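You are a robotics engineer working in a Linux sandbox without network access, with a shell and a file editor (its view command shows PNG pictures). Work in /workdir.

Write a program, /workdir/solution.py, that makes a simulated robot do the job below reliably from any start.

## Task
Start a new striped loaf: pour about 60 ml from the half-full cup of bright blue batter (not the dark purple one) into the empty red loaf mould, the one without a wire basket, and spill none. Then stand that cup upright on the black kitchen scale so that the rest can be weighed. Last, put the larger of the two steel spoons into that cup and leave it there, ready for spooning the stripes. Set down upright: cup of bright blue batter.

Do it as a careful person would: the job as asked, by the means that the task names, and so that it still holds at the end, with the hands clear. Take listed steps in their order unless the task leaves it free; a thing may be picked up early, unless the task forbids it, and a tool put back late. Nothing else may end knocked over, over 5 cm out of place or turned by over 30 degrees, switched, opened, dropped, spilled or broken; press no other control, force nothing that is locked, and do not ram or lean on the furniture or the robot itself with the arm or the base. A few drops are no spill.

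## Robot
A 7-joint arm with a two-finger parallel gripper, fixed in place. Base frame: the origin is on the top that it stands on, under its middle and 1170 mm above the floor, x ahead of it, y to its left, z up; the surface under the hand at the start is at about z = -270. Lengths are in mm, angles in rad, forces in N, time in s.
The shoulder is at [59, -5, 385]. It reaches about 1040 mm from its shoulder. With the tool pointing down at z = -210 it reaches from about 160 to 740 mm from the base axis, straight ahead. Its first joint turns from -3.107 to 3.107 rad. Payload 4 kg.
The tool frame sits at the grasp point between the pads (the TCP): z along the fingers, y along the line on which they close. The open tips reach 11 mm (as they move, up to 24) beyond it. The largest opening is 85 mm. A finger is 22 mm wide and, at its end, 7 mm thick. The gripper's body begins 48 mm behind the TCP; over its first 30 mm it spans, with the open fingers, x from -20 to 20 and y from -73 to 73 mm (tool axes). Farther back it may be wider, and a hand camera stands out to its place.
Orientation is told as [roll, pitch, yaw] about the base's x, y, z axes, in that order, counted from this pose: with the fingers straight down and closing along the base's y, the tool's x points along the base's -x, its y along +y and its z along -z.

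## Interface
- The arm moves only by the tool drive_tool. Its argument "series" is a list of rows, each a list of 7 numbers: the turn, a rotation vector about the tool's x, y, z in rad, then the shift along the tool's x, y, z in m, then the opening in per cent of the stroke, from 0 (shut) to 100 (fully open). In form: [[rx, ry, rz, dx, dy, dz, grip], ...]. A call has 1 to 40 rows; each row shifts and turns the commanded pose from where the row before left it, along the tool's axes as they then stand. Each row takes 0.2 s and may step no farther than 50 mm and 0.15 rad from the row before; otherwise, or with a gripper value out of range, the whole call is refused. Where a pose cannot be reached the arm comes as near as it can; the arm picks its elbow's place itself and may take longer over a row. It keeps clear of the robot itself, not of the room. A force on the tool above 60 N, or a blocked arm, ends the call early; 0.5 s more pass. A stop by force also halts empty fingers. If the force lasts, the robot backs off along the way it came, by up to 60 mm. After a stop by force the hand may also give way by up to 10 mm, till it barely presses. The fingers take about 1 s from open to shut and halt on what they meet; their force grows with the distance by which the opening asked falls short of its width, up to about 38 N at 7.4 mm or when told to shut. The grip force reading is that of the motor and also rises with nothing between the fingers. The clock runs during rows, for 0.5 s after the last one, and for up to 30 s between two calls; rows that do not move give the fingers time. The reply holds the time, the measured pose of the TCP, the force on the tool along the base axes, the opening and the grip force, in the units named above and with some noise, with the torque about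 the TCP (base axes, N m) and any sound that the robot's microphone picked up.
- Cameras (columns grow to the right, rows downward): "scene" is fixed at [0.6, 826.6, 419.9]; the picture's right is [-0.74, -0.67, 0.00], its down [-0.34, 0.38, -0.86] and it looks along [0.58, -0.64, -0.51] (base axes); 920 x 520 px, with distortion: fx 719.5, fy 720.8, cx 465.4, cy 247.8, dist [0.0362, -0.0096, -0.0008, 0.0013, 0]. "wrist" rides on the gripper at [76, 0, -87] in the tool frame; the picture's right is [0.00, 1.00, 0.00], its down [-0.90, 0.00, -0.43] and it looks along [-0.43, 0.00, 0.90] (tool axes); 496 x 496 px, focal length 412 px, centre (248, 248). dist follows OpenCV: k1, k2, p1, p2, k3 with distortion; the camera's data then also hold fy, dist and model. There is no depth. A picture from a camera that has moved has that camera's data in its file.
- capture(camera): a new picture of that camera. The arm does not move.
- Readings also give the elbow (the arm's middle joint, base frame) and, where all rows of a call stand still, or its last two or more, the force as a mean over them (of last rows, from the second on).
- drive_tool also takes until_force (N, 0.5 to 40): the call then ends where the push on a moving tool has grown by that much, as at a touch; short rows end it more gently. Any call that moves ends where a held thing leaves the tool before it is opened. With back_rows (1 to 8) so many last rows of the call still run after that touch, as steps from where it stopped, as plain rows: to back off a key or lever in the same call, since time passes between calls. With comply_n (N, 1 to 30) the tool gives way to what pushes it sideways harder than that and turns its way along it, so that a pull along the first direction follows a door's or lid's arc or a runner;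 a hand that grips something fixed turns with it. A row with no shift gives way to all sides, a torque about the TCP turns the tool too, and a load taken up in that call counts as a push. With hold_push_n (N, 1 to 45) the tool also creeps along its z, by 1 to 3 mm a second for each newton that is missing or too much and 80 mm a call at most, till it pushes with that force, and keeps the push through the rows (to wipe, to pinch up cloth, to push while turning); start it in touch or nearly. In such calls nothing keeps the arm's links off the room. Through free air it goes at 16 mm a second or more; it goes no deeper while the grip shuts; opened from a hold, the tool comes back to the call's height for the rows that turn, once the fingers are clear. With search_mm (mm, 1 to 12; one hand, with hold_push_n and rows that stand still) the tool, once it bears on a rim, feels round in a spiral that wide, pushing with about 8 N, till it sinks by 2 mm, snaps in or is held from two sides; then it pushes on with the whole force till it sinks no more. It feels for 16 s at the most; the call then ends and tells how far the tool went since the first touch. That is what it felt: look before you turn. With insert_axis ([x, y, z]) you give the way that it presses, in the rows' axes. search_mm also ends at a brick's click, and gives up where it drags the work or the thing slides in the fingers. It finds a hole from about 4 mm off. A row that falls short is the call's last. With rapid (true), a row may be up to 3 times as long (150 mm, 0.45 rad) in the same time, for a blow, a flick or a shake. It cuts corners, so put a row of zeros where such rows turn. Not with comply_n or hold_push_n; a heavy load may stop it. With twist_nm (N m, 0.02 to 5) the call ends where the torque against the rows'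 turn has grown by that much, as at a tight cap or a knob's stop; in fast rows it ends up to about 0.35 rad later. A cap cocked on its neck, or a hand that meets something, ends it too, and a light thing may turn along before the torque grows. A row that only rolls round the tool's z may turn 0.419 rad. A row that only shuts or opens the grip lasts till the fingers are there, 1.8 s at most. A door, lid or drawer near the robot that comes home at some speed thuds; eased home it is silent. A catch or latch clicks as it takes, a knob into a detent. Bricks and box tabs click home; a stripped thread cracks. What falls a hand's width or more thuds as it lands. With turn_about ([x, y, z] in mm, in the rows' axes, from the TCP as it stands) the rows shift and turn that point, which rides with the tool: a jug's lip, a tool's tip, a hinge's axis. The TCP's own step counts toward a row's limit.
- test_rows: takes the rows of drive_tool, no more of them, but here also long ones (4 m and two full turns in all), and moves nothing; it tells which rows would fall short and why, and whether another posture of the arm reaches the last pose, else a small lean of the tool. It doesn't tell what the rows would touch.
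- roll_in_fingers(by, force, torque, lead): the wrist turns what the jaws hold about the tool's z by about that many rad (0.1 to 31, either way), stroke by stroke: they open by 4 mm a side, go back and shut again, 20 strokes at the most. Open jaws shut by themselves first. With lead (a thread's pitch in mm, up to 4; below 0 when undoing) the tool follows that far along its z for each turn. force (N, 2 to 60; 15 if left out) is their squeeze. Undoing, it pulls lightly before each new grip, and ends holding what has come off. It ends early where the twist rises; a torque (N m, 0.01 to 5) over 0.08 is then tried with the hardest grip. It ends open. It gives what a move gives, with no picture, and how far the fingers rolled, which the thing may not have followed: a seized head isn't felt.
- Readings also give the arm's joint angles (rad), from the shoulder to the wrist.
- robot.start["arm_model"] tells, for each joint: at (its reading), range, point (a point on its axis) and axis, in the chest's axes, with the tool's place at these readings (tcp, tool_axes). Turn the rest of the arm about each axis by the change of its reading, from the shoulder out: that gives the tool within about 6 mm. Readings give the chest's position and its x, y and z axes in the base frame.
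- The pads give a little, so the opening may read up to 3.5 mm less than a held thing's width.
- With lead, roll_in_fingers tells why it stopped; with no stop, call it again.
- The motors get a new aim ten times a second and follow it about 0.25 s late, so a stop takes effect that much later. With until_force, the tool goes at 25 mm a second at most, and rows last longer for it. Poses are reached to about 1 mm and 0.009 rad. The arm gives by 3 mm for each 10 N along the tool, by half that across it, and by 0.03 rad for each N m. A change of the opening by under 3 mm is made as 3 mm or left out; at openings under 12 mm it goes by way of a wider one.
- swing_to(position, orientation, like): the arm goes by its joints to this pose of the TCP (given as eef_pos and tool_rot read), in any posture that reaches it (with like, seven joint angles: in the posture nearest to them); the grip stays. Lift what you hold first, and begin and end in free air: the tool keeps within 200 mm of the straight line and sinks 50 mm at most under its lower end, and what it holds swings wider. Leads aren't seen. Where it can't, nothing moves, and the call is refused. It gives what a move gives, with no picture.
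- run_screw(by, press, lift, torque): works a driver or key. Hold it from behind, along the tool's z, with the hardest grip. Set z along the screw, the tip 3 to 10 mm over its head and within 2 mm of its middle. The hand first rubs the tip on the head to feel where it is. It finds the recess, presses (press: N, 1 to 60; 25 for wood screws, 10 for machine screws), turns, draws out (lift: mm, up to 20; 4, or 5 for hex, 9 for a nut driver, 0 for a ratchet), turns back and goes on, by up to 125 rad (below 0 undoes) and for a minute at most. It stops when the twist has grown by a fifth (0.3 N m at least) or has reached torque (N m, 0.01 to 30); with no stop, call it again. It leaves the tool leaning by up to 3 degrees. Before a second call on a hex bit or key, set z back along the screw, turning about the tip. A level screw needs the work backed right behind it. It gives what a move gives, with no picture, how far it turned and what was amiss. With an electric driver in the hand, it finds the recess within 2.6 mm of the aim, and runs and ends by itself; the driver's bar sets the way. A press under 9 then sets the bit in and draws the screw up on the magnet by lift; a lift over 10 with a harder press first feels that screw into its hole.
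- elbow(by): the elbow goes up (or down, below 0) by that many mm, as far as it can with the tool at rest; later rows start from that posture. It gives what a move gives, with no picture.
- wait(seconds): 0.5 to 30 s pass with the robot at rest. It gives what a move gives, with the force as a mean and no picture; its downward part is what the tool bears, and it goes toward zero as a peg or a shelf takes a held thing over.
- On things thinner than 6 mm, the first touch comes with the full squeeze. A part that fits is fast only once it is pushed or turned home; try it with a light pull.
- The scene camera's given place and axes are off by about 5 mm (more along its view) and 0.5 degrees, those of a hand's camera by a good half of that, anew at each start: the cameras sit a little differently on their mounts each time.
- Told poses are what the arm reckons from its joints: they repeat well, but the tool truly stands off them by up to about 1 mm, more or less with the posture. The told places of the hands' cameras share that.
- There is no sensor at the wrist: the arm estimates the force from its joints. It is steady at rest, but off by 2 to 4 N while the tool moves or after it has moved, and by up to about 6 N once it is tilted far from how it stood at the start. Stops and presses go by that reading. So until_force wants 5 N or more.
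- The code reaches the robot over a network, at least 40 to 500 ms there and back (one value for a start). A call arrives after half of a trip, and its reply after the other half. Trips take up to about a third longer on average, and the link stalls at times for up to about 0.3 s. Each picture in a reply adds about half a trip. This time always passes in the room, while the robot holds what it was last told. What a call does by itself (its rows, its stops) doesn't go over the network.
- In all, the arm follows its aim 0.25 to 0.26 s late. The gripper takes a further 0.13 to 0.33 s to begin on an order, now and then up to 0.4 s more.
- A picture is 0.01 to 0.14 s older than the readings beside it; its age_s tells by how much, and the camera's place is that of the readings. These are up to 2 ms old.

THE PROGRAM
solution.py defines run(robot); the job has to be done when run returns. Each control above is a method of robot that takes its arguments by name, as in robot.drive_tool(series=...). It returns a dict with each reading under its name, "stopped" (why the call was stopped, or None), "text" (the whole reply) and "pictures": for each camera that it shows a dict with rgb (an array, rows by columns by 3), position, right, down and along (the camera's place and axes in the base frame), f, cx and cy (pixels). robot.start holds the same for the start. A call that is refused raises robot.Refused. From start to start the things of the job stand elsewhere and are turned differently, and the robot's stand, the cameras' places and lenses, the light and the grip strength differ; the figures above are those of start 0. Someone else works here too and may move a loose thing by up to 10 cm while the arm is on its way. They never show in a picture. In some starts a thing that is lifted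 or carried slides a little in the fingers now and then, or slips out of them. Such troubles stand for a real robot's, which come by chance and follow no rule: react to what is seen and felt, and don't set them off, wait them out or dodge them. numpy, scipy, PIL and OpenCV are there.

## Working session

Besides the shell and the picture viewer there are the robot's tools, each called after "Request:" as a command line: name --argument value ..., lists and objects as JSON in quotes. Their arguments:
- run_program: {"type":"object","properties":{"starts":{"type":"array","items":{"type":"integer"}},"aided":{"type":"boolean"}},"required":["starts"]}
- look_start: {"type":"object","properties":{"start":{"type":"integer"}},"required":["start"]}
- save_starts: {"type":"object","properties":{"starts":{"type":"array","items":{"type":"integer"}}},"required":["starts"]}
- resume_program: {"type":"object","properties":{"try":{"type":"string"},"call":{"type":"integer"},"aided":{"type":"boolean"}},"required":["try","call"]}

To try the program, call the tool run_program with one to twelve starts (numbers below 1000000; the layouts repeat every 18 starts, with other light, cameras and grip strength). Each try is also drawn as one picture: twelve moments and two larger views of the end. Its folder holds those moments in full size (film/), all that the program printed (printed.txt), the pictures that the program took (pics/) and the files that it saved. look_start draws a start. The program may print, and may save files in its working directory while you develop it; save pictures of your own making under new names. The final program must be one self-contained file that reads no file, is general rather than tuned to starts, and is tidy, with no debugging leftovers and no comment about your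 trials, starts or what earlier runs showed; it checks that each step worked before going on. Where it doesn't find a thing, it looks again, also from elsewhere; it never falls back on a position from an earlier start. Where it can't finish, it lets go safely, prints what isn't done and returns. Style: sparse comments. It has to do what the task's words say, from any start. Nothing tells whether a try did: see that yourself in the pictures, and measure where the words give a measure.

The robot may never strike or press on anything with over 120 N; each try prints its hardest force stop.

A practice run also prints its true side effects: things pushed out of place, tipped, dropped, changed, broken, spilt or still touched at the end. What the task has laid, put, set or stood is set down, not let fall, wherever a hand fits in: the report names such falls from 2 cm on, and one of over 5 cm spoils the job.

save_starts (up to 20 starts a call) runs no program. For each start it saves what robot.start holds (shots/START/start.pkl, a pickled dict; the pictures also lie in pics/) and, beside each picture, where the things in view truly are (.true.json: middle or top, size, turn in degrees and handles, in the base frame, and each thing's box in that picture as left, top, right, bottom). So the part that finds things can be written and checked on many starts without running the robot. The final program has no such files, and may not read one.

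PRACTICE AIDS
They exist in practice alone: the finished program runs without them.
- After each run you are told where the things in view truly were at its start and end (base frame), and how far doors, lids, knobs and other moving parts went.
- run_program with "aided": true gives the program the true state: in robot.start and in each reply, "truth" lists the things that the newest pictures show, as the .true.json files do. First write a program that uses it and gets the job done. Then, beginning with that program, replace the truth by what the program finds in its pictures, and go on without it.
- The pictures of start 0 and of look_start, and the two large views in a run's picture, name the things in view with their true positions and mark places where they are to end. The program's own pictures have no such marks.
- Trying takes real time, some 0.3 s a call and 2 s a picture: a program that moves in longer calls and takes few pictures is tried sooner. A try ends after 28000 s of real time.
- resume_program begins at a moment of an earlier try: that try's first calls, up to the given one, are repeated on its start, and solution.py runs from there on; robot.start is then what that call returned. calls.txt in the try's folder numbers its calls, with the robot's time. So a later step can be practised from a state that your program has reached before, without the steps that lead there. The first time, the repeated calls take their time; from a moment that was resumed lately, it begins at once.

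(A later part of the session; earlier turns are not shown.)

```bash
cd /workdir && cat src/a_kin.py src/b_arm.py
```

```text
"""Pour 60 ml of blue batter into the empty mould, stand the cup on the scale, put the large spoon in it."""
from itertools import product

import cv2
import numpy as np
from scipy.ndimage import map_coordinates
from scipy.optimize import least_squares, minimize
from scipy.spatial.transform import Rotation

rad = np.radians
UP = np.array([0.0, 0.0, 1.0])
TOOL_DOWN = np.diag([-1.0, 1.0, -1.0])
COUNTER = -270.0
MOULD_TOP, PAN_TOP = COUNTER + 95, COUNTER + 19


class Trouble(Exception):
    """A step that cannot be completed."""


class Setback(Trouble):
    """A step that went wrong and is worth another try."""


def unit(v):
    return v / np.linalg.norm(v, axis=-1, keepdims=True)


def turn(vector):
    return Rotation.from_rotvec(vector).as_matrix()


def turn_between(a, b):
    return Rotation.from_matrix(b @ a.T).as_rotvec()


def heading(azimuth):
    return np.array([np.cos(azimuth), np.sin(azimuth), 0.0])


def yaw_of(vector):
    return np.arctan2(vector[1], vector[0])


def wrap(angle):
    return (angle + np.pi) % (2 * np.pi) - np.pi


def bearing(point):
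    return np.arctan2(point[1], point[0] - 60)


def aim(azimuth, dip, roll=0.0):
    """Tool axes with the fingers dipping below the heading and, unrolled, the camera on top."""
    z = np.cos(dip) * heading(azimuth) - np.sin(dip) * UP
    x = np.sin(dip) * heading(azimuth) + np.cos(dip) * UP
    return np.column_stack([x, np.cross(z, x), z]) @ turn([0, 0, roll])


def line(start, goal, speed, spin):
    """Poses 0.2 s apart on a straight line, eased at both ends."""
    shift, twist = goal[0] - start[0], turn_between(start[1], goal[1])
    count = int(np.ceil(7.5 * max(np.linalg.norm(shift) / speed, np.linalg.norm(twist) / spin, 0.1)))
    u = np.arange(1, count + 1) / count
    return [(start[0] + k * shift, turn(k * twist) @ start[1]) for k in u * u * (3 - 2 * u)]


class Kinematics:
    def __init__(self, start):
        model = start["arm_model"]
        chest, origin = np.array(start["chest axes"]).T, np.array(start["chest position"])
        self.at = np.array(model["at"])
        self.low, self.high = np.array(model["range"]).T
        self.points = np.array(model["point"]) @ chest.T + origin
        self.axes = unit(np.array(model["axis"]) @ chest.T)
        self.tcp = chest @ model["tcp"] + origin
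        self.tool = Rotation.from_matrix(chest @ np.array(model["tool_axes"]).T).as_matrix()
        tcp, tool, points, axes = self.forward(np.zeros(7))
        self.shoulder = np.array([*points[0, :2], points[1, 2]])
        self.upper, self.fore, self.hand = np.diff([points[1, 2], points[3, 2], points[5, 2], tcp[2]])
        self.wrist_signs = np.sign(np.diag(axes[4:] @ tool[:, [2, 1, 2]]))

    def forward(self, q):
        """TCP, tool axes, and a point on and the direction of each joint's axis."""
        R, shift = np.eye(3), np.zeros(3)
        points, axes = np.zeros((7, 3)), np.zeros((7, 3))
        for i, step in enumerate(turn(self.axes * (q - self.at)[:, None])):
            points[i], axes[i] = R @ self.points[i] + shift, R @ self.axes[i]
            R = R @ step
            shift = points[i] - R @ self.points[i]
        return R @ self.tcp + shift, R @ self.tool, points, axes

    def solve(self, p, R, q):
        """The joint angles nearest to q that reach the pose, or None."""
        low, high = self.low + 0.04, self.high - 0.04
        for _ in range(25):
            tcp, tool, points, axes = self.forward(q)
            error = np.r_[(p - tcp) / 400, turn_between(tool, R)]
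            if np.abs(error).max() < 1e-3:
                return q
            J = np.vstack([np.cross(axes, tcp - points).T / 400, axes.T])
            for _ in range(2):
                step = J.T @ np.linalg.solve(J @ J.T + 5e-4 * np.eye(6), error)
                J[:, ((q <= low) & (step < 0)) | ((q >= high) & (step > 0))] = 0
            q = np.clip(q + step * min(1, 0.3 / (np.abs(step).max() + 1e-9)), low, high)
        return None

    def mirror(self, q):
        """The same posture with the shoulder turned the way it was at the start."""
        return np.r_[wrap(q[0] + np.pi), -q[1], wrap(q[2] + np.pi), q[3:]] if self.at[1] < 0 else q

    def postures(self, p, R, swivel):
        """Both wrist solutions with the elbow swung out of the vertical plane by the swivel angle."""
        reach = p - self.hand * R[:, 2] - self.shoulder
        span, way = np.linalg.norm(reach), unit(reach)
        if span > self.upper + self.fore - 4:
            return []
        along = (span ** 2 + self.upper ** 2 - self.fore ** 2) / (2 * span)
        out = turn(-swivel * way) @ unit(UP - way * way[2])
        elbow = along * way + np.sqrt(max(self.upper ** 2 - along ** 2, 0)) * out
        q = np.zeros(7)
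        q[:2] = np.arctan2(elbow[1], elbow[0]), np.arccos(elbow[2] / self.upper)
        fore = (turn(q[0] * UP) @ turn([0, q[1], 0])).T @ unit(reach - elbow)
        q[2:4] = -np.arctan2(fore[1], fore[0]), np.arccos(fore[2])
        q = self.mirror(q)
        rest = self.forward(q)[1].T @ R
        first, last = np.arctan2(rest[1, 2], rest[0, 2]), np.arctan2(rest[2, 1], -rest[2, 0])
        bend = np.arccos(np.clip(rest[2, 2], -1, 1))
        found = []
        for wrist in ((first, bend, last), (first + np.pi, -bend, last + np.pi)):
            guess = np.r_[q[:4], wrap(np.array(wrist)) * self.wrist_signs]
            if self.margin(guess) > 0:
                found.append(self.solve(p, R, guess))
        return [q for q in found if q is not None]

    def margin(self, q):
        return np.minimum(q - self.low, self.high - q).min()


class Box:
    """An upright box: middle, half sizes, the heading of its first side and the radius of its corners."""

    def __init__(self, middle, half, yaw=0.0, corner=0.0):
        self.middle, self.half, self.yaw, self.corner = np.array(middle, float), np.array(half, float), yaw, corner
        self.axes = turn(yaw * UP)

    @classmethod
    def between(cls, low, high):
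        return cls(np.add(high, low) / 2, np.subtract(high, low) / 2)

    def distance(self, points):
        beyond = np.abs((points - self.middle) @ self.axes) - self.half
        aside = np.linalg.norm(np.maximum(beyond[..., :2] + self.corner, 0), axis=-1) - self.corner
        return np.hypot(np.maximum(aside, 0), np.maximum(beyond[..., 2], 0))

    def corners(self):
        return self.middle + (np.mgrid[-1:2:2, -1:2:2, -1:2:2].reshape(3, -1).T * self.half) @ self.axes.T


LAMP = Box.between([225, -200, 560], [500, 240, 1500])
KEEP_OUT = [LAMP,
            Box.between([-500, -400, COUNTER], [195, 210, 10]),
            Box.between([195, -400, COUNTER], [1200, -45, -40]),
            Box.between([515, -45, COUNTER], [1200, 215, -155]),
            Box.between([-500, -400, -1200], [1500, 660, COUNTER])]
CROWDED = Box.between([-500, -400, COUNTER], [1500, 660, -140])
CAMERA = np.array([76.0, 0.0, -87.0])
HAND = np.array([[0, 0, z, 47] for z in (-309, -260, -210, -160)] + [[0, 0, -105, 41]]
                + [[76, y, -102, 19] for y in (-30, 0, 30)] + [[0, y, -62, 20] for y in (-50, 50)], float)


class Arm:
    def __init__(self, robot):
        self.robot = robot
        self.kin = Kinematics(robot.start)
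        self.opening, self.mount = 85.0, np.zeros(3)
        self.read(robot.start)

    def read(self, reply):
        self.p = np.array(reply["eef_pos"], float)
        self.R = Rotation.from_euler("xyz", reply["tool_rot"]).as_matrix() @ TOOL_DOWN
        self.q = np.array(reply["joint angles"], float)
        self.gap, self.squeeze = reply["finger_gap"], reply["grasp_force"]
        self.force, self.stopped = np.array(reply["wrist_force"], float), reply["stopped"]

    def rows(self, poses):
        p, R, series = self.p, self.R, []
        for p_next, R_next in poses:
            step = np.r_[R.T @ turn_between(R, R_next), R.T @ (p_next - p) / 1000, self.opening / 0.85]
            series.append(np.minimum(step, 100).tolist())
            p, R = p_next, R_next
        return series

    def follow(self, poses, **stops):
        """Drive through the poses; False if the arm was stopped on the way."""
        for first in range(0, len(poses), 40):
            self.read(self.robot.drive_tool(series=self.rows(poses[first:first + 40]), **stops))
            if self.stopped:
                return False
        return True

    def move(self, p, R=None, speed=150, spin=0.5, **stops):
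        goal = (np.array(p, float), self.R if R is None else R)
        return self.follow(line((self.p, self.R), goal, speed, spin), **stops)

    def glide(self, p, R=None, **how):
        if not self.move(p, R, **how):
            raise Setback(f"the arm was stopped: {self.stopped}")

    def jaws(self, opening, rows=2):
        self.opening = float(np.clip(opening, 0, 85))
        self.follow([(self.p, self.R)] * rows)

    def raise_elbow(self):
        self.read(self.robot.elbow(by=150))

    def wait(self, seconds):
        self.read(self.robot.wait(seconds=seconds))

    def look(self, camera="wrist"):
        view = View(self.robot.capture(camera=camera)["pictures"][camera], self.p, self.R)
        if camera == "wrist":
            view.origin = self.p + self.R @ CAMERA + self.mount @ view.axes
            inner, tip = self.gap / 2 - 1, 27 - 0.15 * self.gap
            finger = np.array([[x, y, z] for x in (-13, 13)
                               for y, z in ((inner, tip), (inner + 12, tip), (inner, -60), (inner + 36, -45))])
            for side in (-1, 1):
                view.hide(self.p + (finger * [1, side, 1]) @ self.R.T)
        else:
            for point, radius in zip(*self.body(self.q)):
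                view.hide(point + 1.3 * radius * ring(unit(point - view.origin), np.linspace(0, 6, 12)))
        return view

    def body(self, q, fingers=True):
        """Balls that stand for the links, the hand and its camera."""
        p, R, joints, _ = self.kin.forward(q)
        hand = np.vstack([HAND, [[0, -48, 0, 14], [0, 48, 0, 14]]]) if fingers else HAND
        links = np.vstack([np.linspace(joints[1], joints[3], 6), np.linspace(joints[3], joints[5], 5)])
        return np.vstack([links, p + hand[:, :3] @ R.T]), np.r_[np.full(11, 55.0), hand[:, 3]]

    def clearance(self, q, boxes=(), fingers=True):
        points, radii = self.body(q, fingers)
        return min((box.distance(points) - radii).min() for box in (*KEEP_OUT, *boxes))

    def rehearse(self, q, poses, boxes=(), fingers=True):
        """The posture after straight moves from q through the poses; None if they are out of reach or touch a box."""
        last = self.kin.forward(q)[:2]
        for pose in poses:
            for step in line(last, pose, 350, 1.2):
                q = self.kin.solve(*step, q)
                if q is None or abs(q[5]) > 1.9 or q[3] < 0.15 or self.clearance(q, boxes, fingers) < 0:
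                    return None
            last = pose
        return q

    def postures(self, p, R, boxes=(), fingers=True):
        """Postures that reach the pose without touching anything, the most comfortable first."""
        found = []
        for swivel in (0.1, 0.3, 0.55, 0.85, -0.2):
            for q in self.kin.postures(p, R, swivel):
                if abs(q[5]) < 1.85 and self.clearance(q, boxes, fingers) > 3:
                    strain = abs(swivel - 0.1) + 3 * max(0.35 - self.kin.margin(q), 0) + 2 * max(0.3 - abs(q[5]), 0)
                    found.append((strain + 0.1 * np.abs(q - self.q).sum(), q))
        return [q for _, q in sorted(found, key=lambda f: f[0])]

    def swing(self, goal):
        """Go by the joints, in pieces short enough for the arm to take the straight way."""
        for q in np.linspace(self.q, goal, int(np.abs(goal - self.q).max() / 0.9) + 2)[1:]:
            p, R = self.kin.forward(q)[:2]
            angles = Rotation.from_matrix(R @ TOOL_DOWN).as_euler("xyz")
            try:
                self.read(self.robot.swing_to(position=p.tolist(), orientation=angles.tolist(), like=q.tolist()))
            except self.robot.Refused:
                self.move(p, R)
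            if self.stopped:
                raise Setback(f"the arm was stopped: {self.stopped}")

    def hub(self, q):
        """A posture clear of everything, with the wrist as in q."""
        return self.kin.mirror(np.r_[1.6, 1.4, 0.4, 0.7, q[4:]])

    def go(self, goal):
        """Swing to a posture over the things on the counter, by way of the hub if need be."""
        for route in ([goal], [self.hub(self.q), goal], [self.hub(goal), goal],
                      [self.hub(self.q), self.hub(goal), goal]):
            way = np.vstack([np.linspace(a, b, 16) for a, b in zip([self.q] + route, route)])
            room = [self.clearance(q, [CROWDED]) for q in way]
            if min(room) >= min(25, room[0] - 5, room[-1] - 5):
                break
        for q in route:
            self.swing(q)

    def peer(self, target, azimuth, distance):
        """Look down at a place with the hand camera; None if no posture does that."""
        for dip, turned in ((55, 0), (45, 0), (55, -0.5), (45, 0.5)):
            R = aim(azimuth + turned, rad(dip))
            found = self.postures(target - R @ (CAMERA + distance * np.array([-0.33, 0, 0.94])), R, [CROWDED])
            if found:
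                self.go(found[0])
                return self.look()
        return None

    def get_ready(self):
        """Bring the elbow out from under or beside the lamp, and see how the hand camera sits."""
        first = self.look()
        if self.kin.forward(self.q)[2][3, 1] < 170 and abs(self.q[1]) > 1.2:
            self.swing(np.r_[self.q[0], np.sign(self.q[1]) * 1.46, self.q[2:]])
        self.swing(self.hub(self.q))
        self.mount = find_mount([self.look(), first])
```

```bash
cd /workdir && cat src/c_see.py src/d_cup.py src/d_spoon.py
```

```text
CELL = 2.0
GRID = np.stack(np.meshgrid(np.arange(0, 1050, CELL), np.arange(-50, 750, CELL)), -1)


def at_height(xy, z):
    return np.concatenate([xy, np.full_like(xy[..., :1], z)], -1)


class View:
    """A picture with its camera; what the hand hides of it is masked."""

    def __init__(self, picture, p, R):
        self.rgb = cv2.GaussianBlur(picture["rgb"].astype(np.float32), (0, 0), 0.7)
        self.shades = cv2.split(np.log(self.rgb + 15))
        self.axes = np.array([picture["right"], picture["down"], picture["along"]], float)
        self.origin = np.array(picture["position"], float)
        self.focal = np.array([picture["f"], picture.get("fy", picture["f"])])
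        self.centre = np.array([picture["cx"], picture["cy"]]) - 0.5
        self.dist = picture.get("dist")
        self.p, self.R = p, R
        self.clear = np.ones(self.rgb.shape[:2], np.float32)

    def pixels(self, points):
        local = (points - self.origin) @ self.axes.T
        flat = np.clip(local[..., :2] / np.maximum(local[..., 2:], 1), -3, 3)
        if self.dist is not None:
            r2 = np.minimum((flat ** 2).sum(-1, keepdims=True), 1.2)
            flat = flat * (1 + self.dist[0] * r2 + self.dist[1] * r2 ** 2)
        return self.focal * flat + self.centre

    def rays(self, pixels):
        flat = (pixels - self.centre) / self.focal
        return np.concatenate([flat, np.ones_like(flat[..., :1])], -1) @ self.axes

    def hide(self, points):
        hull = cv2.convexHull(self.pixels(points).astype(np.int32))
        cv2.fillConvexPoly(self.clear, hull, 0)

    def sample(self, image, points):
        return pick(image, self.pixels(points))

    def map(self, image, z):
        """The image as it would lie on the level plane z; zero where unseen."""
        return cv2.remap(image * self.clear, self.pixels(at_height(GRID, z)).astype(np.float32), None, cv2.INTER_LINEAR)

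    def redness(self):
        r, g, b = cv2.split(cv2.GaussianBlur(self.rgb, (0, 0), 1))
        return np.clip(((r - np.maximum(g, b)) / (r + 8) - 0.22) * 12, -1, 1)

    def blueness(self):
        r, g, b = cv2.split(self.rgb)
        return np.clip(np.minimum((b - np.maximum(r, g)) / (b + 20) - 0.25, (g - r) / (b + 20) - 0.08) * 15, -1, 1)

    def counter_grey(self):
        """Brightness of the bare counter."""
        grey = self.rgb.mean(2)
        plain = (np.ptp(self.rgb, axis=2) < 0.15 * grey) & (self.clear > 0)
        return np.percentile(grey[plain], 60) if plain.any() else 128.0

    def glare(self):
        return self.rgb.min(2) > min(1.3 * self.counter_grey(), 215)


def ring(axis, angles):
    """Unit vectors round an axis."""
    first = unit(np.cross([0.6, 0.8, 0.0], axis))
    return np.cos(angles)[:, None] * first + np.sin(angles)[:, None] * np.cross(axis, first)


def pick(image, pixels):
    return map_coordinates(image, [pixels[..., 1], pixels[..., 0]], order=1)


def find_mount(views):
    """Offset of the hand camera from its told place, from the outline of the open fingers."""
    view = views[0]
    light = np.log(np.max([v.rgb.mean(2) for v in views], 0) + 20)
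    outline = np.vstack([np.linspace([6, 0, 11], [-5, 0, 11], 8), np.linspace([-11, 0, 2], [-11, 0, -16], 8)])
    free, pad = (np.vstack([outline + [0, side * y, 0] for side in (-1, 1)]) @ view.R.T + view.p for y in (42.4, 43.2))

    def contrast(offsets):
        shift = (offsets @ view.axes)[..., None, :]
        return (view.sample(light, free - shift) - view.sample(light, pad - shift)).mean(-1)

    offsets = np.mgrid[-8:8.1:0.5, -9:9.1:0.75, -20:20.1:1].reshape(3, -1).T
    return minimize(lambda x: -contrast(x), offsets[contrast(offsets).argmax()], method="Nelder-Mead").x


def match(maps, parts, reach, yaws):
    """Place, heading and score where the parts of a shape, each on its own map, fit best."""
    x, y = np.meshgrid(*[np.arange(-(reach // CELL), reach // CELL + 1) * CELL] * 2)
    seen = np.argwhere(maps[0] != 0)
    if not len(seen):
        return GRID[0, 0], 0.0, -1.0
    window = tuple(slice(low, high + 1) for low, high in zip(seen.min(0), seen.max(0)))

    def best(yaw):
        masks = parts(x * np.cos(yaw) + y * np.sin(yaw), y * np.cos(yaw) - x * np.sin(yaw))
        scores = [cv2.filter2D(evidence[window], -1, mask.astype(np.float32), borderType=cv2.BORDER_CONSTANT)
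                  for evidence, mask in zip(maps, masks)]
        score = (np.min(scores, 0) + np.mean(scores, 0)) / 4
        return GRID[window].reshape(-1, 2)[score.argmax()], yaw, float(score.max())

    fit = max(map(best, yaws), key=lambda fit: fit[2])
    if len(yaws) > 1:
        fit = max(map(best, fit[1] + (yaws[1] - yaws[0]) * np.linspace(-0.75, 0.75, 7)), key=lambda fit: fit[2])
    return fit


def contrast_mask(inside, around):
    """Weights for the mean over one area less the mean over another."""
    return inside / inside.sum() - around / around.sum()


def outlined(distance, band):
    return contrast_mask(distance < 0, (distance >= 0) & (distance < band))


def find_mould(views):
    """The empty mould is red all over, both at the height of its rim and of its foot."""
    reds = [(view, view.redness()) for view in views]
    maps = [np.minimum(view.map(red, MOULD_TOP), view.map(red, COUNTER + 5)) for view, red in reds]
    evidence = np.clip(sum(maps), -1, 1)
    xy, yaw, score = match([evidence], lambda u, v: [outlined(np.maximum(abs(u) - 154, abs(v) - 52), 12)], 180,
                           rad(np.arange(-90, 90, 6)))
    return Box([*xy, (COUNTER + MOULD_TOP) / 2], [154, 52, (MOULD_TOP - COUNTER) / 2], yaw), score


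def find_scale(views):
    """The scale is a black slab with a pale display near one end; its heading points to that end."""
    maps = []
    for view in views:
        r, g, b = cv2.split(view.rgb)
        dark = np.clip((0.62 - view.rgb.mean(2) / view.counter_grey()) * 8, -1, 1)
        dark[view.glare() | (view.redness() > 0) | (view.blueness() > 0)] = -1e-3
        display = np.clip(((g - (r + b) / 2) / (g + 20) - 0.05) * 30, 0, 1)
        maps.append([view.map(dark, PAN_TOP), view.map(display, PAN_TOP)])
    dark, display = np.clip(np.sum(maps, 0), -1, 1)

    def body(u, v):
        return [outlined(np.hypot(np.maximum(abs(u) - 92, 0), np.maximum(abs(v) - 67, 0)) - 18, 12)]

    xy, yaw, score = match([dark], body, 156, rad(np.arange(0, 180, 6)))
    slab = Box([*xy, (COUNTER + PAN_TOP) / 2], [110, 85, (PAN_TOP - COUNTER) / 2], yaw)
    ahead = (GRID - xy) @ heading(yaw)[:2]
    if (display * ahead)[slab.distance(at_height(GRID, PAN_TOP - 1)) <= 0].sum() < 0:
        slab = Box(slab.middle, slab.half, yaw + np.pi)
    return slab, score


def find_spoon(view):
    """The large spoon stands out from the bare counter by its bowl and all along its long handle."""
    size = int(32 * view.focal[0] / (view.origin[2] - COUNTER)) * 2 + 1
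    ground = cv2.medianBlur(view.rgb.astype(np.uint8), min(size, 201)).astype(np.float32)
    bare = (np.ptp(ground, axis=2) < 0.3 * ground.mean(2)) & (ground.mean(2) > 0.33 * view.counter_grey())
    change = np.log((view.rgb + 10) / (ground + 10))
    tint = cv2.GaussianBlur(change[..., 0] - change[..., 2], (0, 0), 1.2)
    grey = np.log(view.rgb.mean(2) + 10)
    detail = cv2.GaussianBlur(np.abs(grey - cv2.GaussianBlur(grey, (0, 0), 2)), (0, 0), 1)
    marks = np.sqrt((change.mean(2) / 0.45) ** 2 + (tint / 0.1) ** 2 + (detail / 0.1) ** 2)
    marks = (np.clip(3 * marks - 1.7, -1, 1) * bare).astype(np.float32)

    def parts(u, v):
        bowl, beside = (np.hypot((u - 64) / 30, v / 19.5) - 1) * 22, abs(v) - (3.9 - u / 42)
        ring, flank = (bowl > 1) & (bowl < 11), (beside > 1.5) & (beside < 10)
        return ([contrast_mask(bowl < 0, ring & side) for side in (v > 8, v < -8, u > 85)]
                + [contrast_mask(span & (beside < 0), span & flank & side)
                   for span in (abs(u + 10) < 35, abs(u + 70) < 25) for side in (v > 0, v < 0)]
                + [contrast_mask((beside < 0) & (abs(u + 82) < 12), (beside < 2) & (abs(u + 106) < 10))])

    bowl, neck, end = (view.map(marks, COUNTER + height) * (GRID[..., 1] > 150) for height in (13, 10, 4))
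    return match([bowl] * 3 + [neck] * 2 + [end] * 3, parts, 120, rad(np.arange(-180, 180, 4)))


RIM, CUP_HEIGHT, TAPER = 44.3, 99.0, 0.09
BORE, DEPTH = 42.6, 97.5


def cup_points(rim, axis):
    spokes = ring(axis, np.linspace(0, 2 * np.pi, 24))
    return np.vstack([rim + (RIM + 3) * spokes, rim - CUP_HEIGHT * axis + (RIM - 7) * spokes])


def fit_rim(view, rim, axis, standing=False):
    """Refine the middle and axis of the cup's rim by the two edges of its bead; also gives the share seen."""
    fits = [snap_rim(view, rim, axis, standing, spans) for spans in ((2.5, 1.2), (7, 3, 1.2))]
    return max(fits, key=lambda fit: fit[2])


def snap_rim(view, rim, axis, standing, spans):
    shade, batter = np.log(view.rgb[..., 0] + 25), view.blueness()
    freedoms = np.eye(6)[:2 if standing else 6]

    def misses(rays, rim, axis):
        spokes = unit(view.origin + rays * ((rim - view.origin) @ axis / (rays @ axis))[:, None] - rim)
        return ((rim + RIM * spokes - view.origin) * unit(np.cross(rays, np.cross(axis, spokes)))).sum(1)

    def moved(change):
        return rim + change[:3], unit(axis + change[3:] / 50)

    for span in spans:
        spokes = ring(axis, np.linspace(0, 2 * np.pi, 180, endpoint=False))
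        across = unit(np.cross(rim + RIM * spokes - view.origin, np.cross(axis, spokes)))
        strips = (rim + RIM * spokes)[:, None] + across[:, None] * np.arange(-span - 1.5, span + 1.55, 0.1)[:, None]
        profile = cv2.blur(view.sample(shade, strips), (1, 3))
        steps = profile[:, 8:] - profile[:, :-8]
        first, second = steps[:, :-22], steps[:, 22:]
        bead = np.sqrt(np.abs(first * second)) * np.where(first * second < 0, 1, 0.5)
        points = strips[np.arange(180), bead.argmax(1) + 15]
        inside = (np.abs(view.pixels(points) - view.centre) < view.centre - 8).all(1) & (view.sample(batter, points) < 0)
        rays = (points - view.origin)[inside & (bead.max(1) > 0.04)]
        if len(rays) < 20:
            return rim, axis, 0.0
        x = least_squares(lambda x: np.r_[misses(rays, *moved(x @ freedoms)), 0.01 * x], np.zeros(len(freedoms)),
                          loss="cauchy", f_scale=span / 6).x
        rim, axis = moved(x @ freedoms)
    return rim, axis, (np.abs(misses(rays, rim, axis)) < 0.3).sum() / max(inside.sum(), 100)


def track_rim(view, rim, axis):
    """The rim of the held cup, which may have slid or pitched between the pads; all in the tool's frame."""
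    best = rim, axis, 0.0
    for shift in ([0, 0, 0], [7, 0, 0], [0, 0, 8], [-7, 0, 0], [0, 0, -8]):
        for pitch in rad([0, -8, 8, -16, 16]):
            T = view.R @ turn([0, pitch, 0])
            found = fit_rim(view, view.p + T @ (rim + shift), T @ axis)
            if found[2] > best[2]:
                best = view.R.T @ (found[0] - view.p), view.R.T @ found[1], found[2]
        if best[2] > 0.78:
            break
    return best


def cup_box(rim):
    return Box(rim - CUP_HEIGHT / 2 * UP, [RIM + 1, RIM + 1, CUP_HEIGHT / 2], corner=RIM + 1)


def find_cup(view, floor=COUNTER, blue=True):
    """The rim's middle of a standing cup: a pale ring over a disc that is, or is not, bright blue."""
    ridge = np.clip(cv2.morphologyEx(view.rgb.min(2), cv2.MORPH_TOPHAT, np.ones((9, 9))) / 25, 0.01, 2)
    batter = np.where(view.glare(), np.float32(0.2), view.blueness())

    def parts(u, v):
        r = np.hypot(u, v)
        disc = contrast_mask(r < 35, (r > 60) & (r < 72)) if blue else -1.0 * (r < 35) / (r < 35).sum()
        return disc, contrast_mask(abs(r - RIM) < 2, abs(abs(r - RIM) - 6) < 2)

    xy, _, score = match([view.map(batter, floor + 45), view.map(ridge, floor + CUP_HEIGHT)], parts, 74, [0.0])
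    rim, _, seen = fit_rim(view, np.r_[xy, floor + CUP_HEIGHT], UP, standing=True)
    return rim, score * min(seen / 0.8, 1)


def shore_scores(view, rim, depths):
    """For each depth under the rim, how well a level edge of the batter shows there."""
    spokes = ring(UP, np.linspace(0, 2 * np.pi, 120, endpoint=False))
    spokes = spokes[spokes @ (view.origin - rim) < 25]
    shore = rim - depths[:, None, None] * UP + (BORE - TAPER * depths)[:, None, None] * spokes
    above, below = (np.stack([view.sample(view.rgb[..., k], shore + lift * UP) for k in range(3)], -1)
                    for lift in (0.5, -0.5))
    return (np.minimum(np.linalg.norm(above - below, axis=-1), 20) * view.sample(view.clear, shore)).mean(1)


def volume(depth):
    """Millilitres in the upright cup when the surface lies this far under the rim."""
    top, bottom = BORE - TAPER * np.array([depth, DEPTH])
    return np.pi * (DEPTH - depth) * (top ** 2 + top * bottom + bottom ** 2) / 3000


# Half of the spoon's outline as it lies, from the handle's end to the bowl's tip: along, across, height.
SPOON = np.array([[-94.5, 0, 2], [-92.5, 4, 2], [-88, 6, 2], [-70, 6, 4], [-50, 5.2, 6.5], [-25, 4.5, 9.5],
                  [0, 3.2, 14], [22, 2.7, 15.5], [32, 3.5, 16], [36, 8.5, 15], [42, 14.3, 15], [50, 18.1, 14],
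                  [62, 19.8, 14], [72, 18, 14], [82, 14.3, 14], [90, 8.5, 14], [94, 0, 13.5]])
SPOON_TIP = SPOON[-1]


def spoon_strips():
    """Points just inside, just outside and well outside the spoon's outline, every 5 mm along it."""
    whole = np.vstack([SPOON, SPOON[-2::-1] * [1, -1, 1]])
    lengths = np.r_[0, np.linalg.norm(np.diff(whole, axis=0), axis=1).cumsum()]
    before, after = (np.column_stack([np.interp(np.arange(2, lengths[-1], 5) + shift, lengths, k) for k in whole.T])
                     for shift in (-1, 1))
    return (before + after) / 2 + unit(np.cross(UP, after - before)) * np.array([-0.7, 0.7, 2.1])[:, None, None]


def edge_scores(view, strips, origins, axes):
    """For each pose of an outline, how well it follows edges that have plain ground beyond them."""
    pixels = view.pixels(origins[:, None, None] + np.einsum("nij,spj->nspi", axes, strips, optimize=True))
    inner, outer, beyond = np.moveaxis(np.stack([pick(plane, pixels) for plane in view.shades], -1), 1, 0)
    edge, clutter = (np.minimum(np.abs(other - outer).mean(-1) / 0.3, 1) for other in (inner, beyond))
    seen = pick(view.clear, pixels).min(1)
    return ((edge - 0.6 * clutter) * seen).sum(1) / np.maximum(seen.sum(1), 0.6 * strips.shape[1])


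def fit_spoon(view, spoon, pivot, reach):
    """Refine the spoon's middle and axes, shifted along and turned about its axes as far as the reach says."""
    strips, step = spoon_strips() - pivot, np.array([1.5, 1.0, 1.5, 0.1, 0.012, 0.012])

    def poses(changes):
        changes = np.atleast_2d(changes) * step * (np.array(reach) > 0)
        return spoon[0] + (pivot + changes[:, :3]) @ spoon[1].T, spoon[1] @ turn(changes[:, 3:])

    grid = np.array(list(product(*(np.arange(-count, count + 1) for count in reach // step))))
    best = grid[edge_scores(view, strips, *poses(grid)).argmax()]
    fit = minimize(lambda x: -edge_scores(view, strips, *poses(x))[0], best, method="Nelder-Mead",
                   options={"initial_simplex": best + np.eye(7, 6) - 0.3, "maxfev": 250})
    (origin,), (axes,) = poses(fit.x)
    return (origin - axes @ pivot, axes), -fit.fun


def handle_score(view, rim):
    """How well a spoon's handle shows that rises from the bottom of the cup and leans on its rim."""
    strips = spoon_strips()
    strips = strips[:, strips[0, :, 0] < 20] - SPOON_TIP
    tips = at_height(np.mgrid[-28:29:2.8, -28:29:2.8].reshape(2, -1).T, -DEPTH)
    tips = tips[np.hypot(tips[:, 0], tips[:, 1]) < 29]
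    best = 0.0
    for rests in np.split((BORE - 2) * ring(UP, rad(np.arange(0, 360, 1.5))), 20):
        along = unit(tips - rests[:, None]).reshape(-1, 3)
        across = unit(np.cross(UP, along))
        axes = np.stack([along, across, np.cross(along, across)], -1)
        best = max(best, edge_scores(view, strips, rim + np.tile(tips, (len(rests), 1)), axes).max())
    return best
```

```bash
cd /workdir && cat src/e1_bench.py src/e2_cup.py src/e3_spoon.py
```

```text
LOOKOUTS = {"mould": [(740, 370), (620, 480), (760, 280), (560, 330)],
            "scale": [(410, 220), (480, 300), (350, 320)],
            "spare cup": [(190, 340)],
            "cup": [(440, 420), (360, 480), (560, 480), (400, 280), (600, 340)],
            "spoon": [(560, 510), (430, 490), (700, 510), (330, 470), (480, 370), (680, 340), (300, 300)]}


class Bench:
    """What stands where on the counter."""

    def __init__(self, arm):
        self.arm = arm
        self.mould = self.scale = None
        self.others = []

    def views(self, name, near=None):
        """Pictures from one lookout after another."""
        for x, y in ([] if near is None else [near[:2]]) + LOOKOUTS[name]:
            view = self.arm.peer(np.array([x, y, COUNTER + 30]), bearing((x, y)) - rad(60), 400)
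            if view:
                yield view

    def locate(self, name, finder, least):
        seen = []
        for view in self.views(name):
            seen.append(view)
            box, score = finder(seen)
            if score > least:
                return box
        raise Trouble(f"the {name} was not found")

    def survey(self):
        self.mould = self.locate("mould", find_mould, 0.6)
        self.scale = self.locate("scale", find_scale, 0.45)
        spares = (find_cup(view, blue=False) for view in self.views("spare cup"))
        self.others = [cup_box(rim) for rim, score in spares if score > 0.2]

    def boxes(self):
        return [self.mould, self.scale, *self.others]

    def pan(self):
        """Where the cup's rim is when it stands in the middle of the scale's pan."""
        return np.r_[(self.scale.middle - 18 * heading(self.scale.yaw))[:2], PAN_TOP + CUP_HEIGHT]


SIDE_DIP, GRIP_HEIGHT = rad(22), 56.0
CARRY = MOULD_TOP + 35 + CUP_HEIGHT


class Cup:
    """The cup of blue batter: its rim's middle where it last stood, and its rim and axis in the hand."""

    def __init__(self, bench):
        self.bench, self.arm = bench, bench.arm
        self.rim = self.held = self.filled = None

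    def locate(self):
        for view in self.bench.views("cup", self.rim):
            rim, score = max((find_cup(view, floor) for floor in (COUNTER, PAN_TOP)), key=lambda fit: fit[1])
            if score > 0.27:
                self.rim = rim
                return view
        raise Trouble("the cup of blue batter was not found standing")

    @staticmethod
    def grip(rim, azimuth, back=0.0, above=0.0):
        R = aim(azimuth, SIDE_DIP)
        return rim + (GRIP_HEIGHT - CUP_HEIGHT + above) * UP - 5 * heading(azimuth) - back * R[:, 2], R

    def approach(self, rim):
        """The heading with the most room for the hand beside the cup, and the posture to begin it from."""
        arm, boxes, options = self.arm, self.bench.boxes(), []
        for azimuth in bearing(rim) - rad(np.arange(30, 100, 7)):
            way = [self.grip(rim, azimuth, *stage) for stage in ((100, 120), (100, 0), (0, 0))]
            for hover in [q for q in arm.postures(*way[0]) if abs(q[6]) < 1.5][:1]:
                q = arm.rehearse(hover, way[1:], boxes)
                if q is not None:
                    options.append((min(arm.clearance(q, boxes), 25) + 100 * arm.kin.margin(q), azimuth, hover))
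        if not options:
            raise Trouble("the cup is out of reach")
        return max(options, key=lambda option: option[0])[1:]

    def take(self):
        arm = self.arm
        self.locate()
        rim = self.rim
        azimuth, hover = self.approach(rim)
        arm.go(hover)
        depths, shore = np.arange(25, 75, 0.2), 0
        for back, speed in ((100, 150), (55, 80), (0, 50)):
            arm.glide(*self.grip(rim, azimuth, back), speed=speed)
            view = arm.look()
            rim, axis, seen = fit_rim(view, rim, UP)
            if seen < 0.6 or axis[2] < 0.99 or abs(rim[2] - self.rim[2]) > 6:
                arm.glide(*self.grip(self.rim, azimuth, 100), speed=70)
                raise Setback("the cup is no longer where it stood")
            shore = shore + shore_scores(view, rim, depths)
        self.filled = self.filled or volume(depths[shore.argmax()])
        arm.glide(*self.grip(rim, azimuth), speed=30)
        self.held = arm.R.T @ (rim - arm.p), arm.R.T @ UP
        arm.jaws(72, 4)
        self.check()
        arm.glide(arm.p + 15 * UP, speed=40)
        self.check()

    def check(self):
        """Keep a gentle hold of the cup and see how it now sits in the fingers."""
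        arm = self.arm
        while arm.squeeze < 10 and arm.opening > 62:
            arm.jaws(arm.opening - 3.1, 3)
        if arm.gap < arm.opening + 1:
            raise Setback("the cup is not in the fingers")
        *held, seen = track_rim(arm.look(), *self.held)
        if seen > 0.7:
            self.held = held

    def pose(self, rim, azimuth, tilt=np.zeros(3)):
        """The tool's pose that puts the held cup's rim there, tilted by a rotation vector."""
        R = aim(azimuth, SIDE_DIP)
        R = turn(tilt) @ turn(np.cross(R @ self.held[1], UP)) @ R
        return rim - R @ self.held[0], R

    def carry(self, xy=None, azimuth=None):
        """Take the cup upright, above the moulds, to a place and a heading; what is left out stays."""
        arm = self.arm
        start = np.r_[(arm.p + arm.R @ self.held[0])[:2], yaw_of(arm.R[:, 2])]
        goal = np.r_[start[:2] if xy is None else xy[:2], start[2] if azimuth is None else azimuth]
        for x, y, azimuth in np.linspace(start, goal, int(abs(goal[2] - start[2]) / rad(45)) + 2)[1:]:
            arm.glide(*self.pose(np.array([x, y, CARRY]), azimuth), speed=100, spin=0.4)
            arm.raise_elbow()

    def pour_pose(self, tilt):
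        """The cup tilted along the mould towards the robot, its lip low over the middle line."""
        mould = self.bench.mould
        outward = bearing(mould.middle)
        nearer = mould.yaw + np.pi * (np.cos(mould.yaw - outward) > 0)
        forward = nearer + np.clip(wrap(outward + rad(138) - nearer), -rad(22), rad(22)) + tilt / 2 - rad(46)
        lip, way = mould.middle + 50 * heading(nearer), heading(forward)
        lip[2] = MOULD_TOP + 35 + CUP_HEIGHT * max(np.cos(tilt + TAPER), 0)
        rim = lip - RIM * (np.cos(tilt) * way - np.sin(tilt) * UP)
        return self.pose(rim, wrap(forward - rad(64)), tilt * np.cross(UP, way))

    def tilted(self):
        return np.degrees(np.arccos(min(self.arm.R[2] @ self.held[1], 1)))

    def tilt(self, angle, rate):
        """Turn the cup about its lip to an angle, in degrees and degrees a second."""
        arm = self.arm
        angles = np.linspace(self.tilted(), angle, int(np.ceil(5 * abs(angle - self.tilted()) / rate)) + 1)
        first, *poses = (self.pour_pose(rad(angle)) for angle in angles)
        if not arm.follow(line((arm.p, arm.R), first, 60, 0.25) + poses):
            raise Setback(f"the pour was stopped: {arm.stopped}")

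    def bring_to_mould(self):
        p, R = self.pour_pose(0)
        self.carry()
        SPY(self)
        self.carry(p + R @ self.held[0], bearing(p) - rad(30))
        SPY(self)
        self.carry(azimuth=yaw_of(R[:, 2]))
        SPY(self)
        self.check()

    def pour(self, angle):
        """The batter is stiff: it flows until its slope is gentle enough, so the tilt sets the amount."""
        self.tilt(50, 15)
        self.check()
        self.tilt(angle, 15)
        self.arm.wait(6)
        self.tilt(0, 18)
        self.arm.wait(5)

    def stand(self, rim):
        arm = self.arm
        azimuth = self.approach(rim)[0]
        self.carry(azimuth=min(yaw_of(arm.R[:, 2]), bearing(arm.p) - rad(35)))
        self.check()
        SPY(self)
        self.carry(rim, azimuth)
        SPY(self)
        arm.glide(*self.pose(rim + 20 * UP, azimuth), speed=70)
        self.check()
        arm.glide(*self.pose(rim + 6 * UP, azimuth), speed=40)
        arm.move(*self.pose(rim - 1.5 * UP, azimuth), speed=8, until_force=7)
        self.rim = rim
        self.open()

    def open(self):
        arm = self.arm
        arm.jaws(85, 4)
        self.held = None
        arm.move(arm.p - 95 * arm.R[:, 2], speed=70)
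        arm.move(arm.p + 110 * UP)

    def let_go(self):
        """Put the cup back where it stood, if it is still in the hand."""
        if self.arm.gap < self.arm.opening + 1:
            return self.open()
        if self.tilted() > 25:
            self.tilt(0, 18)
            self.arm.wait(5)
        self.stand(self.rim)


SPOON_PITCH, HOVER = rad(65), 135.0
STAGES = np.array([(400, 480, COUNTER), (340, 480, COUNTER), (470, 545, COUNTER)])
# Grips: the place along the spoon, the hand's heading from that of the bowl, and its dip.
LAST_GRIP = (-42, 0, rad(45))
SHIFT_GRIPS = [(0, turned, rad(dip)) for dip in (90, 70, 58, 46) for turned in (0, np.pi)] + [LAST_GRIP]


class Spoon:
    """The large spoon; a pose of it is its middle and its axes, the first of which points to the bowl."""

    def __init__(self, bench, cup):
        self.bench, self.arm, self.cup = bench, bench.arm, cup
        self.near = self.held = self.way_back = None

    def boxes(self):
        return [*self.bench.boxes(), cup_box(self.cup.rim)]

    def locate(self):
        for view in self.bench.views("spoon", self.near):
            for box in self.boxes():
                view.hide(box.corners())
            xy, yaw, score = find_spoon(view)
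            if score > 0.3:
                pose, fit = self.refine(view, (np.r_[xy, COUNTER], turn(yaw * UP)))
                if score + fit > 0.85:
                    self.near = xy
                    return pose[0], turn(yaw_of(pose[1][:, 0]) * UP)
        raise Trouble("the large spoon was not found")

    @staticmethod
    def refine(view, pose):
        return fit_spoon(view, pose, np.array([0, 0, 10]), np.array([6, 6, 0, 0.42, 0, 0.075]))

    @staticmethod
    def grip(pose, grip, above=0.0):
        """The tool's pose with the lowest corners of the pads beside the handle, just over the counter."""
        (middle, axes), (along, turned, dip) = pose, grip
        azimuth = yaw_of(axes[:, 0]) + turned
        p = middle + along * axes[:, 0] - 10 * np.cos(dip) * heading(azimuth)
        return np.r_[p[:2], COUNTER + 23.5 * np.sin(dip) + 11 * np.cos(dip) + 1.3 + above], aim(azimuth, dip)

    def plan(self, pose, grips, skews, shares):
        """A grip and a way, low over the counter, that bring the spoon near and turn its bowl away from the robot.

        At the limit of its reach the hand comes askew, and the closing pads swing the spoon into line.
        """
        arm, boxes, (middle, axes) = self.arm, self.boxes(), pose
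        for skew, share, stage in product(rad(skews), shares, STAGES):
            swivel = share * wrap(bearing(stage) - yaw_of(axes[:, 0]) - skew)
            way = [(middle + k * (stage - middle), turn(k * swivel * UP) @ axes) for k in np.linspace(0, 1, 6)]
            outlines = np.array([p + SPOON @ (turn(skew * UP) @ R).T for p, R in way[1:]])
            if min(box.distance(outlines).min() for box in boxes) < 15 or outlines[-1, :, 1].max() > 600:
                continue
            for grip in np.array(grips) + [0, skew, 0]:
                poses = [self.grip(way[0], grip)] + [self.grip(step, grip, 8) for step in way]
                for hover in arm.postures(*self.grip(way[0], grip, HOVER), boxes):
                    if arm.rehearse(hover, poses, boxes, fingers=False) is not None:
                        note('plan', np.degrees(skew).round(), share, stage, round(np.degrees(swivel)), grip[0], np.degrees(grip[1:]))
                        return grip, hover, poses[2:]
        return None

    def fetch(self, pose, grip, hover, way):
        arm = self.arm
        arm.go(hover)
        arm.glide(*self.grip(pose, grip, 45))
        pose, fit = self.refine(arm.look(), pose)
        if fit < 0.33:
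            raise Setback("the spoon is no longer where it lay")
        arm.jaws(34)
        arm.glide(*self.grip(pose, grip, 8), speed=60)
        arm.move(*self.grip(pose, grip), speed=15, until_force=8)
        arm.jaws(0, 4)
        self.held, self.way_back = (arm.R.T @ (pose[0] - arm.p), arm.R.T @ pose[1]), None
        if arm.gap < 1.2:
            raise Setback("the fingers missed the spoon")
        arm.glide(arm.p + 8 * UP, speed=30)
        for step in way:
            arm.glide(*step, speed=120, spin=0.7)
            self.near = arm.p

    def check(self):
        """See how the spoon sits in the fingers; it must still be held by its edges."""
        arm = self.arm
        if arm.gap < 6:
            raise Setback("the spoon has turned in the fingers")
        (middle, axes), fit = fit_spoon(arm.look(), (arm.p + arm.R @ self.held[0], arm.R @ self.held[1]),
                                        np.array([LAST_GRIP[0], 0, 7]), np.array([8, 0.5, 0, 0.21, 0.25, 0.05]))
        if fit < 0.35:
            raise Setback("the spoon has slid in the fingers")
        self.held = arm.R.T @ (middle - arm.p), arm.R.T @ axes

    def dipped(self, azimuth, depth):
        """The tool's pose that holds the spoon steeply, its tip this deep in the cup."""
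        R = aim(azimuth, SPOON_PITCH + np.arctan2(self.held[1][0, 0], self.held[1][2, 0]))
        tip = self.cup.rim + (6 + 0.1 * depth) * heading(azimuth) - depth * UP
        return tip - R @ (self.held[0] + self.held[1] @ SPOON_TIP), R

    def approach(self):
        """The heading and the posture over the cup that are the shortest clear swing away."""
        arm, options = self.arm, []
        for azimuth in bearing(self.cup.rim) + rad(np.arange(55, 120, 15)):
            for hover in arm.postures(*self.dipped(azimuth, -45)):
                room = min(arm.clearance(q, self.boxes()) for q in np.linspace(arm.q, hover, 14))
                if room > 10 and arm.rehearse(hover, [self.dipped(azimuth, DEPTH)]) is not None:
                    options.append((min(room, 40) - 20 * np.abs(hover - arm.q).sum(), azimuth, hover))
        if not options:
            raise Setback("the spoon cannot be brought over the cup from here")
        return max(options, key=lambda option: option[0])[1:]

    def sight_cup(self, least):
        view = self.arm.look()
        rim, _, seen = fit_rim(view, self.cup.rim, UP, standing=True)
        if seen < least:
            raise Setback("the cup is no longer where it stood")
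        self.cup.rim = rim
        return view

    def take(self):
        """Lay the spoon down in a better place until it can be taken by the grip that serves for the cup."""
        for _ in range(4):
            pose = self.locate()
            plan = self.plan(pose, [LAST_GRIP], [0], [1])
            if plan:
                return self.fetch(pose, *plan)
            plan = self.plan(pose, SHIFT_GRIPS, [0, 12, -12, 24, -24, 34, -34], [1, 0.75, 0.5, 0])
            if not plan:
                break
            self.fetch(pose, *plan)
            self.let_go()
        raise Trouble("the spoon is out of reach")

    def put_in_cup(self):
        arm = self.arm
        self.check()
        arm.glide(arm.p + 110 * UP)
        azimuth, hover = self.approach()
        self.way_back = arm.q, arm.p[2]
        arm.swing(hover)
        self.check()
        arm.glide(*self.dipped(azimuth, -12), speed=60)
        self.sight_cup(0.36)
        arm.glide(*self.dipped(azimuth, 45), speed=50)
        arm.move(*self.dipped(azimuth, DEPTH - 2), speed=20, until_force=6)
        self.open(-arm.R[:, 2])

    def open(self, away):
        arm = self.arm
        arm.jaws(35, 4)
        self.held = None
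        arm.move(arm.p + 60 * away, speed=60)
        arm.opening = 85.0
        arm.move(arm.p + 60 * UP)

    def let_go(self):
        """Lay the spoon on the counter, if it is still in the hand."""
        arm = self.arm
        if arm.gap > 1.2:
            if self.way_back:
                arm.move(np.r_[arm.p[:2], max(arm.p[2], 25)])
                arm.swing(self.way_back[0])
            low = np.abs(arm.R[2]) @ [11, 0, 23.5]
            arm.move(np.r_[arm.p[:2], COUNTER + low + 9], speed=100)
            arm.move(np.r_[arm.p[:2], COUNTER + low + 1.3], speed=15, until_force=6)
        self.open(UP)
```

```bash
cd /workdir && ls runs/ | tail -12; ls runs/022_start22; grep -n '^#' runs/022_start22/moves.txt | tail -50; cat runs/022_start22/printed.txt; cat dev/h.py dev/show.py dev/disp.py dev/b1.py dev/e12.py
```

```text
021_start7
021_start9
022_start0
022_start10
022_start20
022_start22
022_start24
022_start26
022_start29
022_start3
022_start30
022_start34
00_run_s.pkl
01_work.get_ready_w.pkl
02_work.get_ready_w.pkl
03_survey.locate_w.pkl
04_survey.locate_w.pkl
05_work.survey_w.pkl
06_take.locate_w.pkl
07_pour_and_weigh.take_w.pkl
08_pour_and_weigh.take_w.pkl
09_pour_and_weigh.take_w.pkl
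10_take.check_w.pkl
11_take.check_w.pkl
12_bring_to_mould.SPY_w.pkl
13_bring_to_mould.SPY_s.pkl
14_bring_to_mould.SPY_w.pkl
15_bring_to_mould.SPY_s.pkl
16_bring_to_mould.SPY_w.pkl
17_bring_to_mould.SPY_s.pkl
18_bring_to_mould.check_w.pkl
19_pour.check_w.pkl
20_stand.check_w.pkl
21_stand.SPY_w.pkl
22_stand.SPY_s.pkl
23_stand.SPY_w.pkl
24_stand.SPY_s.pkl
25_stand.check_w.pkl
26_pour_and_weigh.locate_w.pkl
27_work.AFTER_POUR_w.pkl
28_take.locate_w.pkl
29_take.fetch_w.pkl
30_take.locate_w.pkl
31_take.fetch_w.pkl
32_put_spoon.locate_w.pkl
calls.txt
film
film.png
moves.txt
pics
printed.txt
solution.py
17:# 05_work.survey_w
18:# find_cup [ 176.43  280.11 -171.  ] 0.16
20:# 06_take.locate_w
21:# find_cup [ 482.85  381.77 -171.  ] 0.71
22:# find_cup [ 471.99  383.17 -152.  ] 0.14
26:# 07_pour_and_weigh.take_w
28:# 08_pour_and_weigh.take_w
30:# 09_pour_and_weigh.take_w
33:# 10_take.check_w
34:# track_rim [40.52  0.87 -9.55] [ 0.92  0.01 -0.39] 0.99
36:# 11_take.check_w
37:# track_rim [40.42  0.89 -9.48] [ 0.92  0.01 -0.39] 1.0
40:# 12_bring_to_mould.SPY_w
41:# 13_bring_to_mould.SPY_s
44:# 14_bring_to_mould.SPY_w
45:# 15_bring_to_mould.SPY_s
50:# 16_bring_to_mould.SPY_w
51:# 17_bring_to_mould.SPY_s
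52:# 18_bring_to_mould.check_w
53:# track_rim [40.44  0.65 -9.56] [ 0.92  0.01 -0.39] 0.88
55:# 19_pour.check_w
56:# track_rim [40.35  0.69 -9.55] [ 0.92  0.01 -0.39] 0.89
65:# 20_stand.check_w
66:# track_rim [40.56  0.91 -9.53] [ 0.92  0.   -0.4 ] 0.9
67:# 21_stand.SPY_w
68:# 22_stand.SPY_s
71:# 23_stand.SPY_w
72:# 24_stand.SPY_s
74:# 25_stand.check_w
75:# track_rim [40.67  0.72 -9.52] [ 0.92  0.   -0.4 ] 0.95
82:# 26_pour_and_weigh.locate_w
83:# find_cup [ 431.94  179.45 -171.  ] 0.12
84:# find_cup [ 423.84  185.64 -152.  ] 0.59
90:# 27_work.AFTER_POUR_w
93:# 28_take.locate_w
94:# find_spoon [594. 546.] -0.23 0.68
95:# fit_spoon [ 593.6  545.7 -270. ] [  4.8  -0.  -12.5] 0.44
96:# plan 24.0 1 [ 400.  480. -270.] 43 0.0 [24. 58.]
99:# 29_take.fetch_w
100:# fit_spoon [ 590.1  543.9 -269.9] [ -6.4  -0.  -13.2] 0.67
120:# 30_take.locate_w
121:# find_spoon [402. 484.] 0.44 0.64
122:# fit_spoon [ 401.1  484.  -269.8] [10.9  0.  24.8] 0.35
123:# plan 0.0 1 [ 400.  480. -270.] 30 -42.0 [ 0. 45.]
130:# 31_take.fetch_w
131:# fit_spoon [ 399.3  484.8 -269.5] [14.6 -0.1 25.2] 0.67
150:# 32_put_spoon.locate_w
151:# find_cup [ 432.48  180.21 -171.  ] 0.1
152:# find_cup [ 423.87  186.03 -152.  ] 0.59
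153:# handle_score 0.44
V0 215.4
Trying again: the spoon has turned in the fingers.
done
import pickle,json,glob,time,sys,os
for _f in sorted(glob.glob('/workdir/src/[a-d]_*.py')):exec(open(_f).read())
np.set_printoptions(precision=2,suppress=True,linewidth=170)
def load(f):return pickle.load(open(f,'rb'))
def mk(d,mount=np.zeros(3)):
    w=d['pic']['rgb'].shape[1]==496
    v=View(d['pic'],d['p'],d['R'])
    if w:
        v.origin=d['p']+d['R']@CAMERA+(d.get('mount',0*mount) if not mount.any() else mount)@v.axes
        for side in(-1,1):
            v.hide(d['p']+np.array([[x,side*y,z] for x in(-13,13) for y,z in((d['gap']/2-1,26-d['gap']*.15),(d['gap']/2+12,26-d['gap']*.15),(d['gap']/2-1,-60),(78,-45))])@d['R'].T)
    return v
def truth(s):
    t={}
    for f in glob.glob(f'/workdir/shots/{s%18}/pics/*.true.json'):t.update({x['name']:x for x in json.load(open(f))['things']})
    return t
def dy(a,b,m=360):return round((np.degrees(a)-b+m/2)%m-m/2,1)
import sys,pickle,cv2,numpy as np
# show.py out cols scale files...
out,cols,sc=sys.argv[1],int(sys.argv[2]),float(sys.argv[3])
ims=[]
for f in sys.argv[4:]:
    im=pickle.load(open(f,'rb'))['pic']['rgb'][:,:,::-1].copy() if f.endswith('pkl') else cv2.imread(f)
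    im=cv2.resize(im,None,fx=sc,fy=sc,interpolation=cv2.INTER_CUBIC if sc>1 else cv2.INTER_AREA)
    cv2.putText(im,'/'.join(f.split('/')[1:]).replace('pics/','').replace('start','s')[:-4],(4,14),0,.45,(0,255,255),1)
    ims.append(im)
H=max(i.shape[0] for i in ims);W=max(i.shape[1] for i in ims)
rows=(len(ims)+cols-1)//cols
M=np.zeros((H*rows,W*cols,3),np.uint8)
for k,i in enumerate(ims):M[k//cols*H:k//cols*H+i.shape[0],k%cols*W:k%cols*W+i.shape[1]]=i
cv2.imwrite(out,M)
exec(open('/workdir/dev/h.py').read())
ims=[]
for f in sys.argv[1:]:
    d=load(f);v=mk(d);s=int(f.split('start')[1].split('/')[0]);P=np.array(truth(s)['kitchen scale pan']['top'])
    u,w=np.meshgrid(np.arange(-50,50,.5),np.arange(80,125,.5))
    im=cv2.remap(v.rgb,v.pixels(P+np.stack([-u,w,0*u],-1)).astype(np.float32),None,cv2.INTER_CUBIC)[...,::-1].clip(0,255).astype(np.uint8).copy()
    cv2.putText(im,f[5:].replace('start','s')[:10],(2,12),0,.45,(0,255,255),1);ims.append(im)
while len(ims)%6:ims.append(0*ims[0])
cv2.imwrite('/tmp/m.png',np.vstack([np.hstack(ims[i:i+6]) for i in range(0,len(ims),6)]))
exec(open('/workdir/dev/h.py').read())
for f in sys.argv[1:]:
    d=load(f);v=mk(d)
    m=v.map(np.where(v.glare(),np.float32(-.1),v.blueness()),COUNTER+9)>0
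    n,lab,st,c=cv2.connectedComponentsWithStats(m.astype(np.uint8))
    k=1+st[1:,4].argmax();pts=GRID[lab==k].astype(np.float32)
    h=cv2.convexHull(pts);A=cv2.contourArea(h)+cv2.arcLength(h,True)*CELL/2
    (cx,cy),(a,b),ang=cv2.minAreaRect(h)
    print(f[5:30],'area',round(A),'dia',round(2*np.sqrt(A/np.pi),1),'c',round(cx),round(cy),'ab',round(a),round(b),'cam',v.origin.round())
FINAL=93
def run(robot):
    j=Job(robot);arm=j.arm;j.survey();j.take_cup();print('V0',round(j.filled,1))
    real=j.mould
    j.mould=Box([min(real.middle[0],700)-30,real.middle[1]+122,real.middle[2]],real.half,0.0)
    B=j.mould.middle+[-50,0,-40]
    j.pour()
    j.mould=real
    j.stand_cup();weigh(j)
    arm.peer(B,bearing(B)-rad(50),300)
    for n in('spoon',):
        for v,_ in zip(j.views(n),range(1)):pass
```

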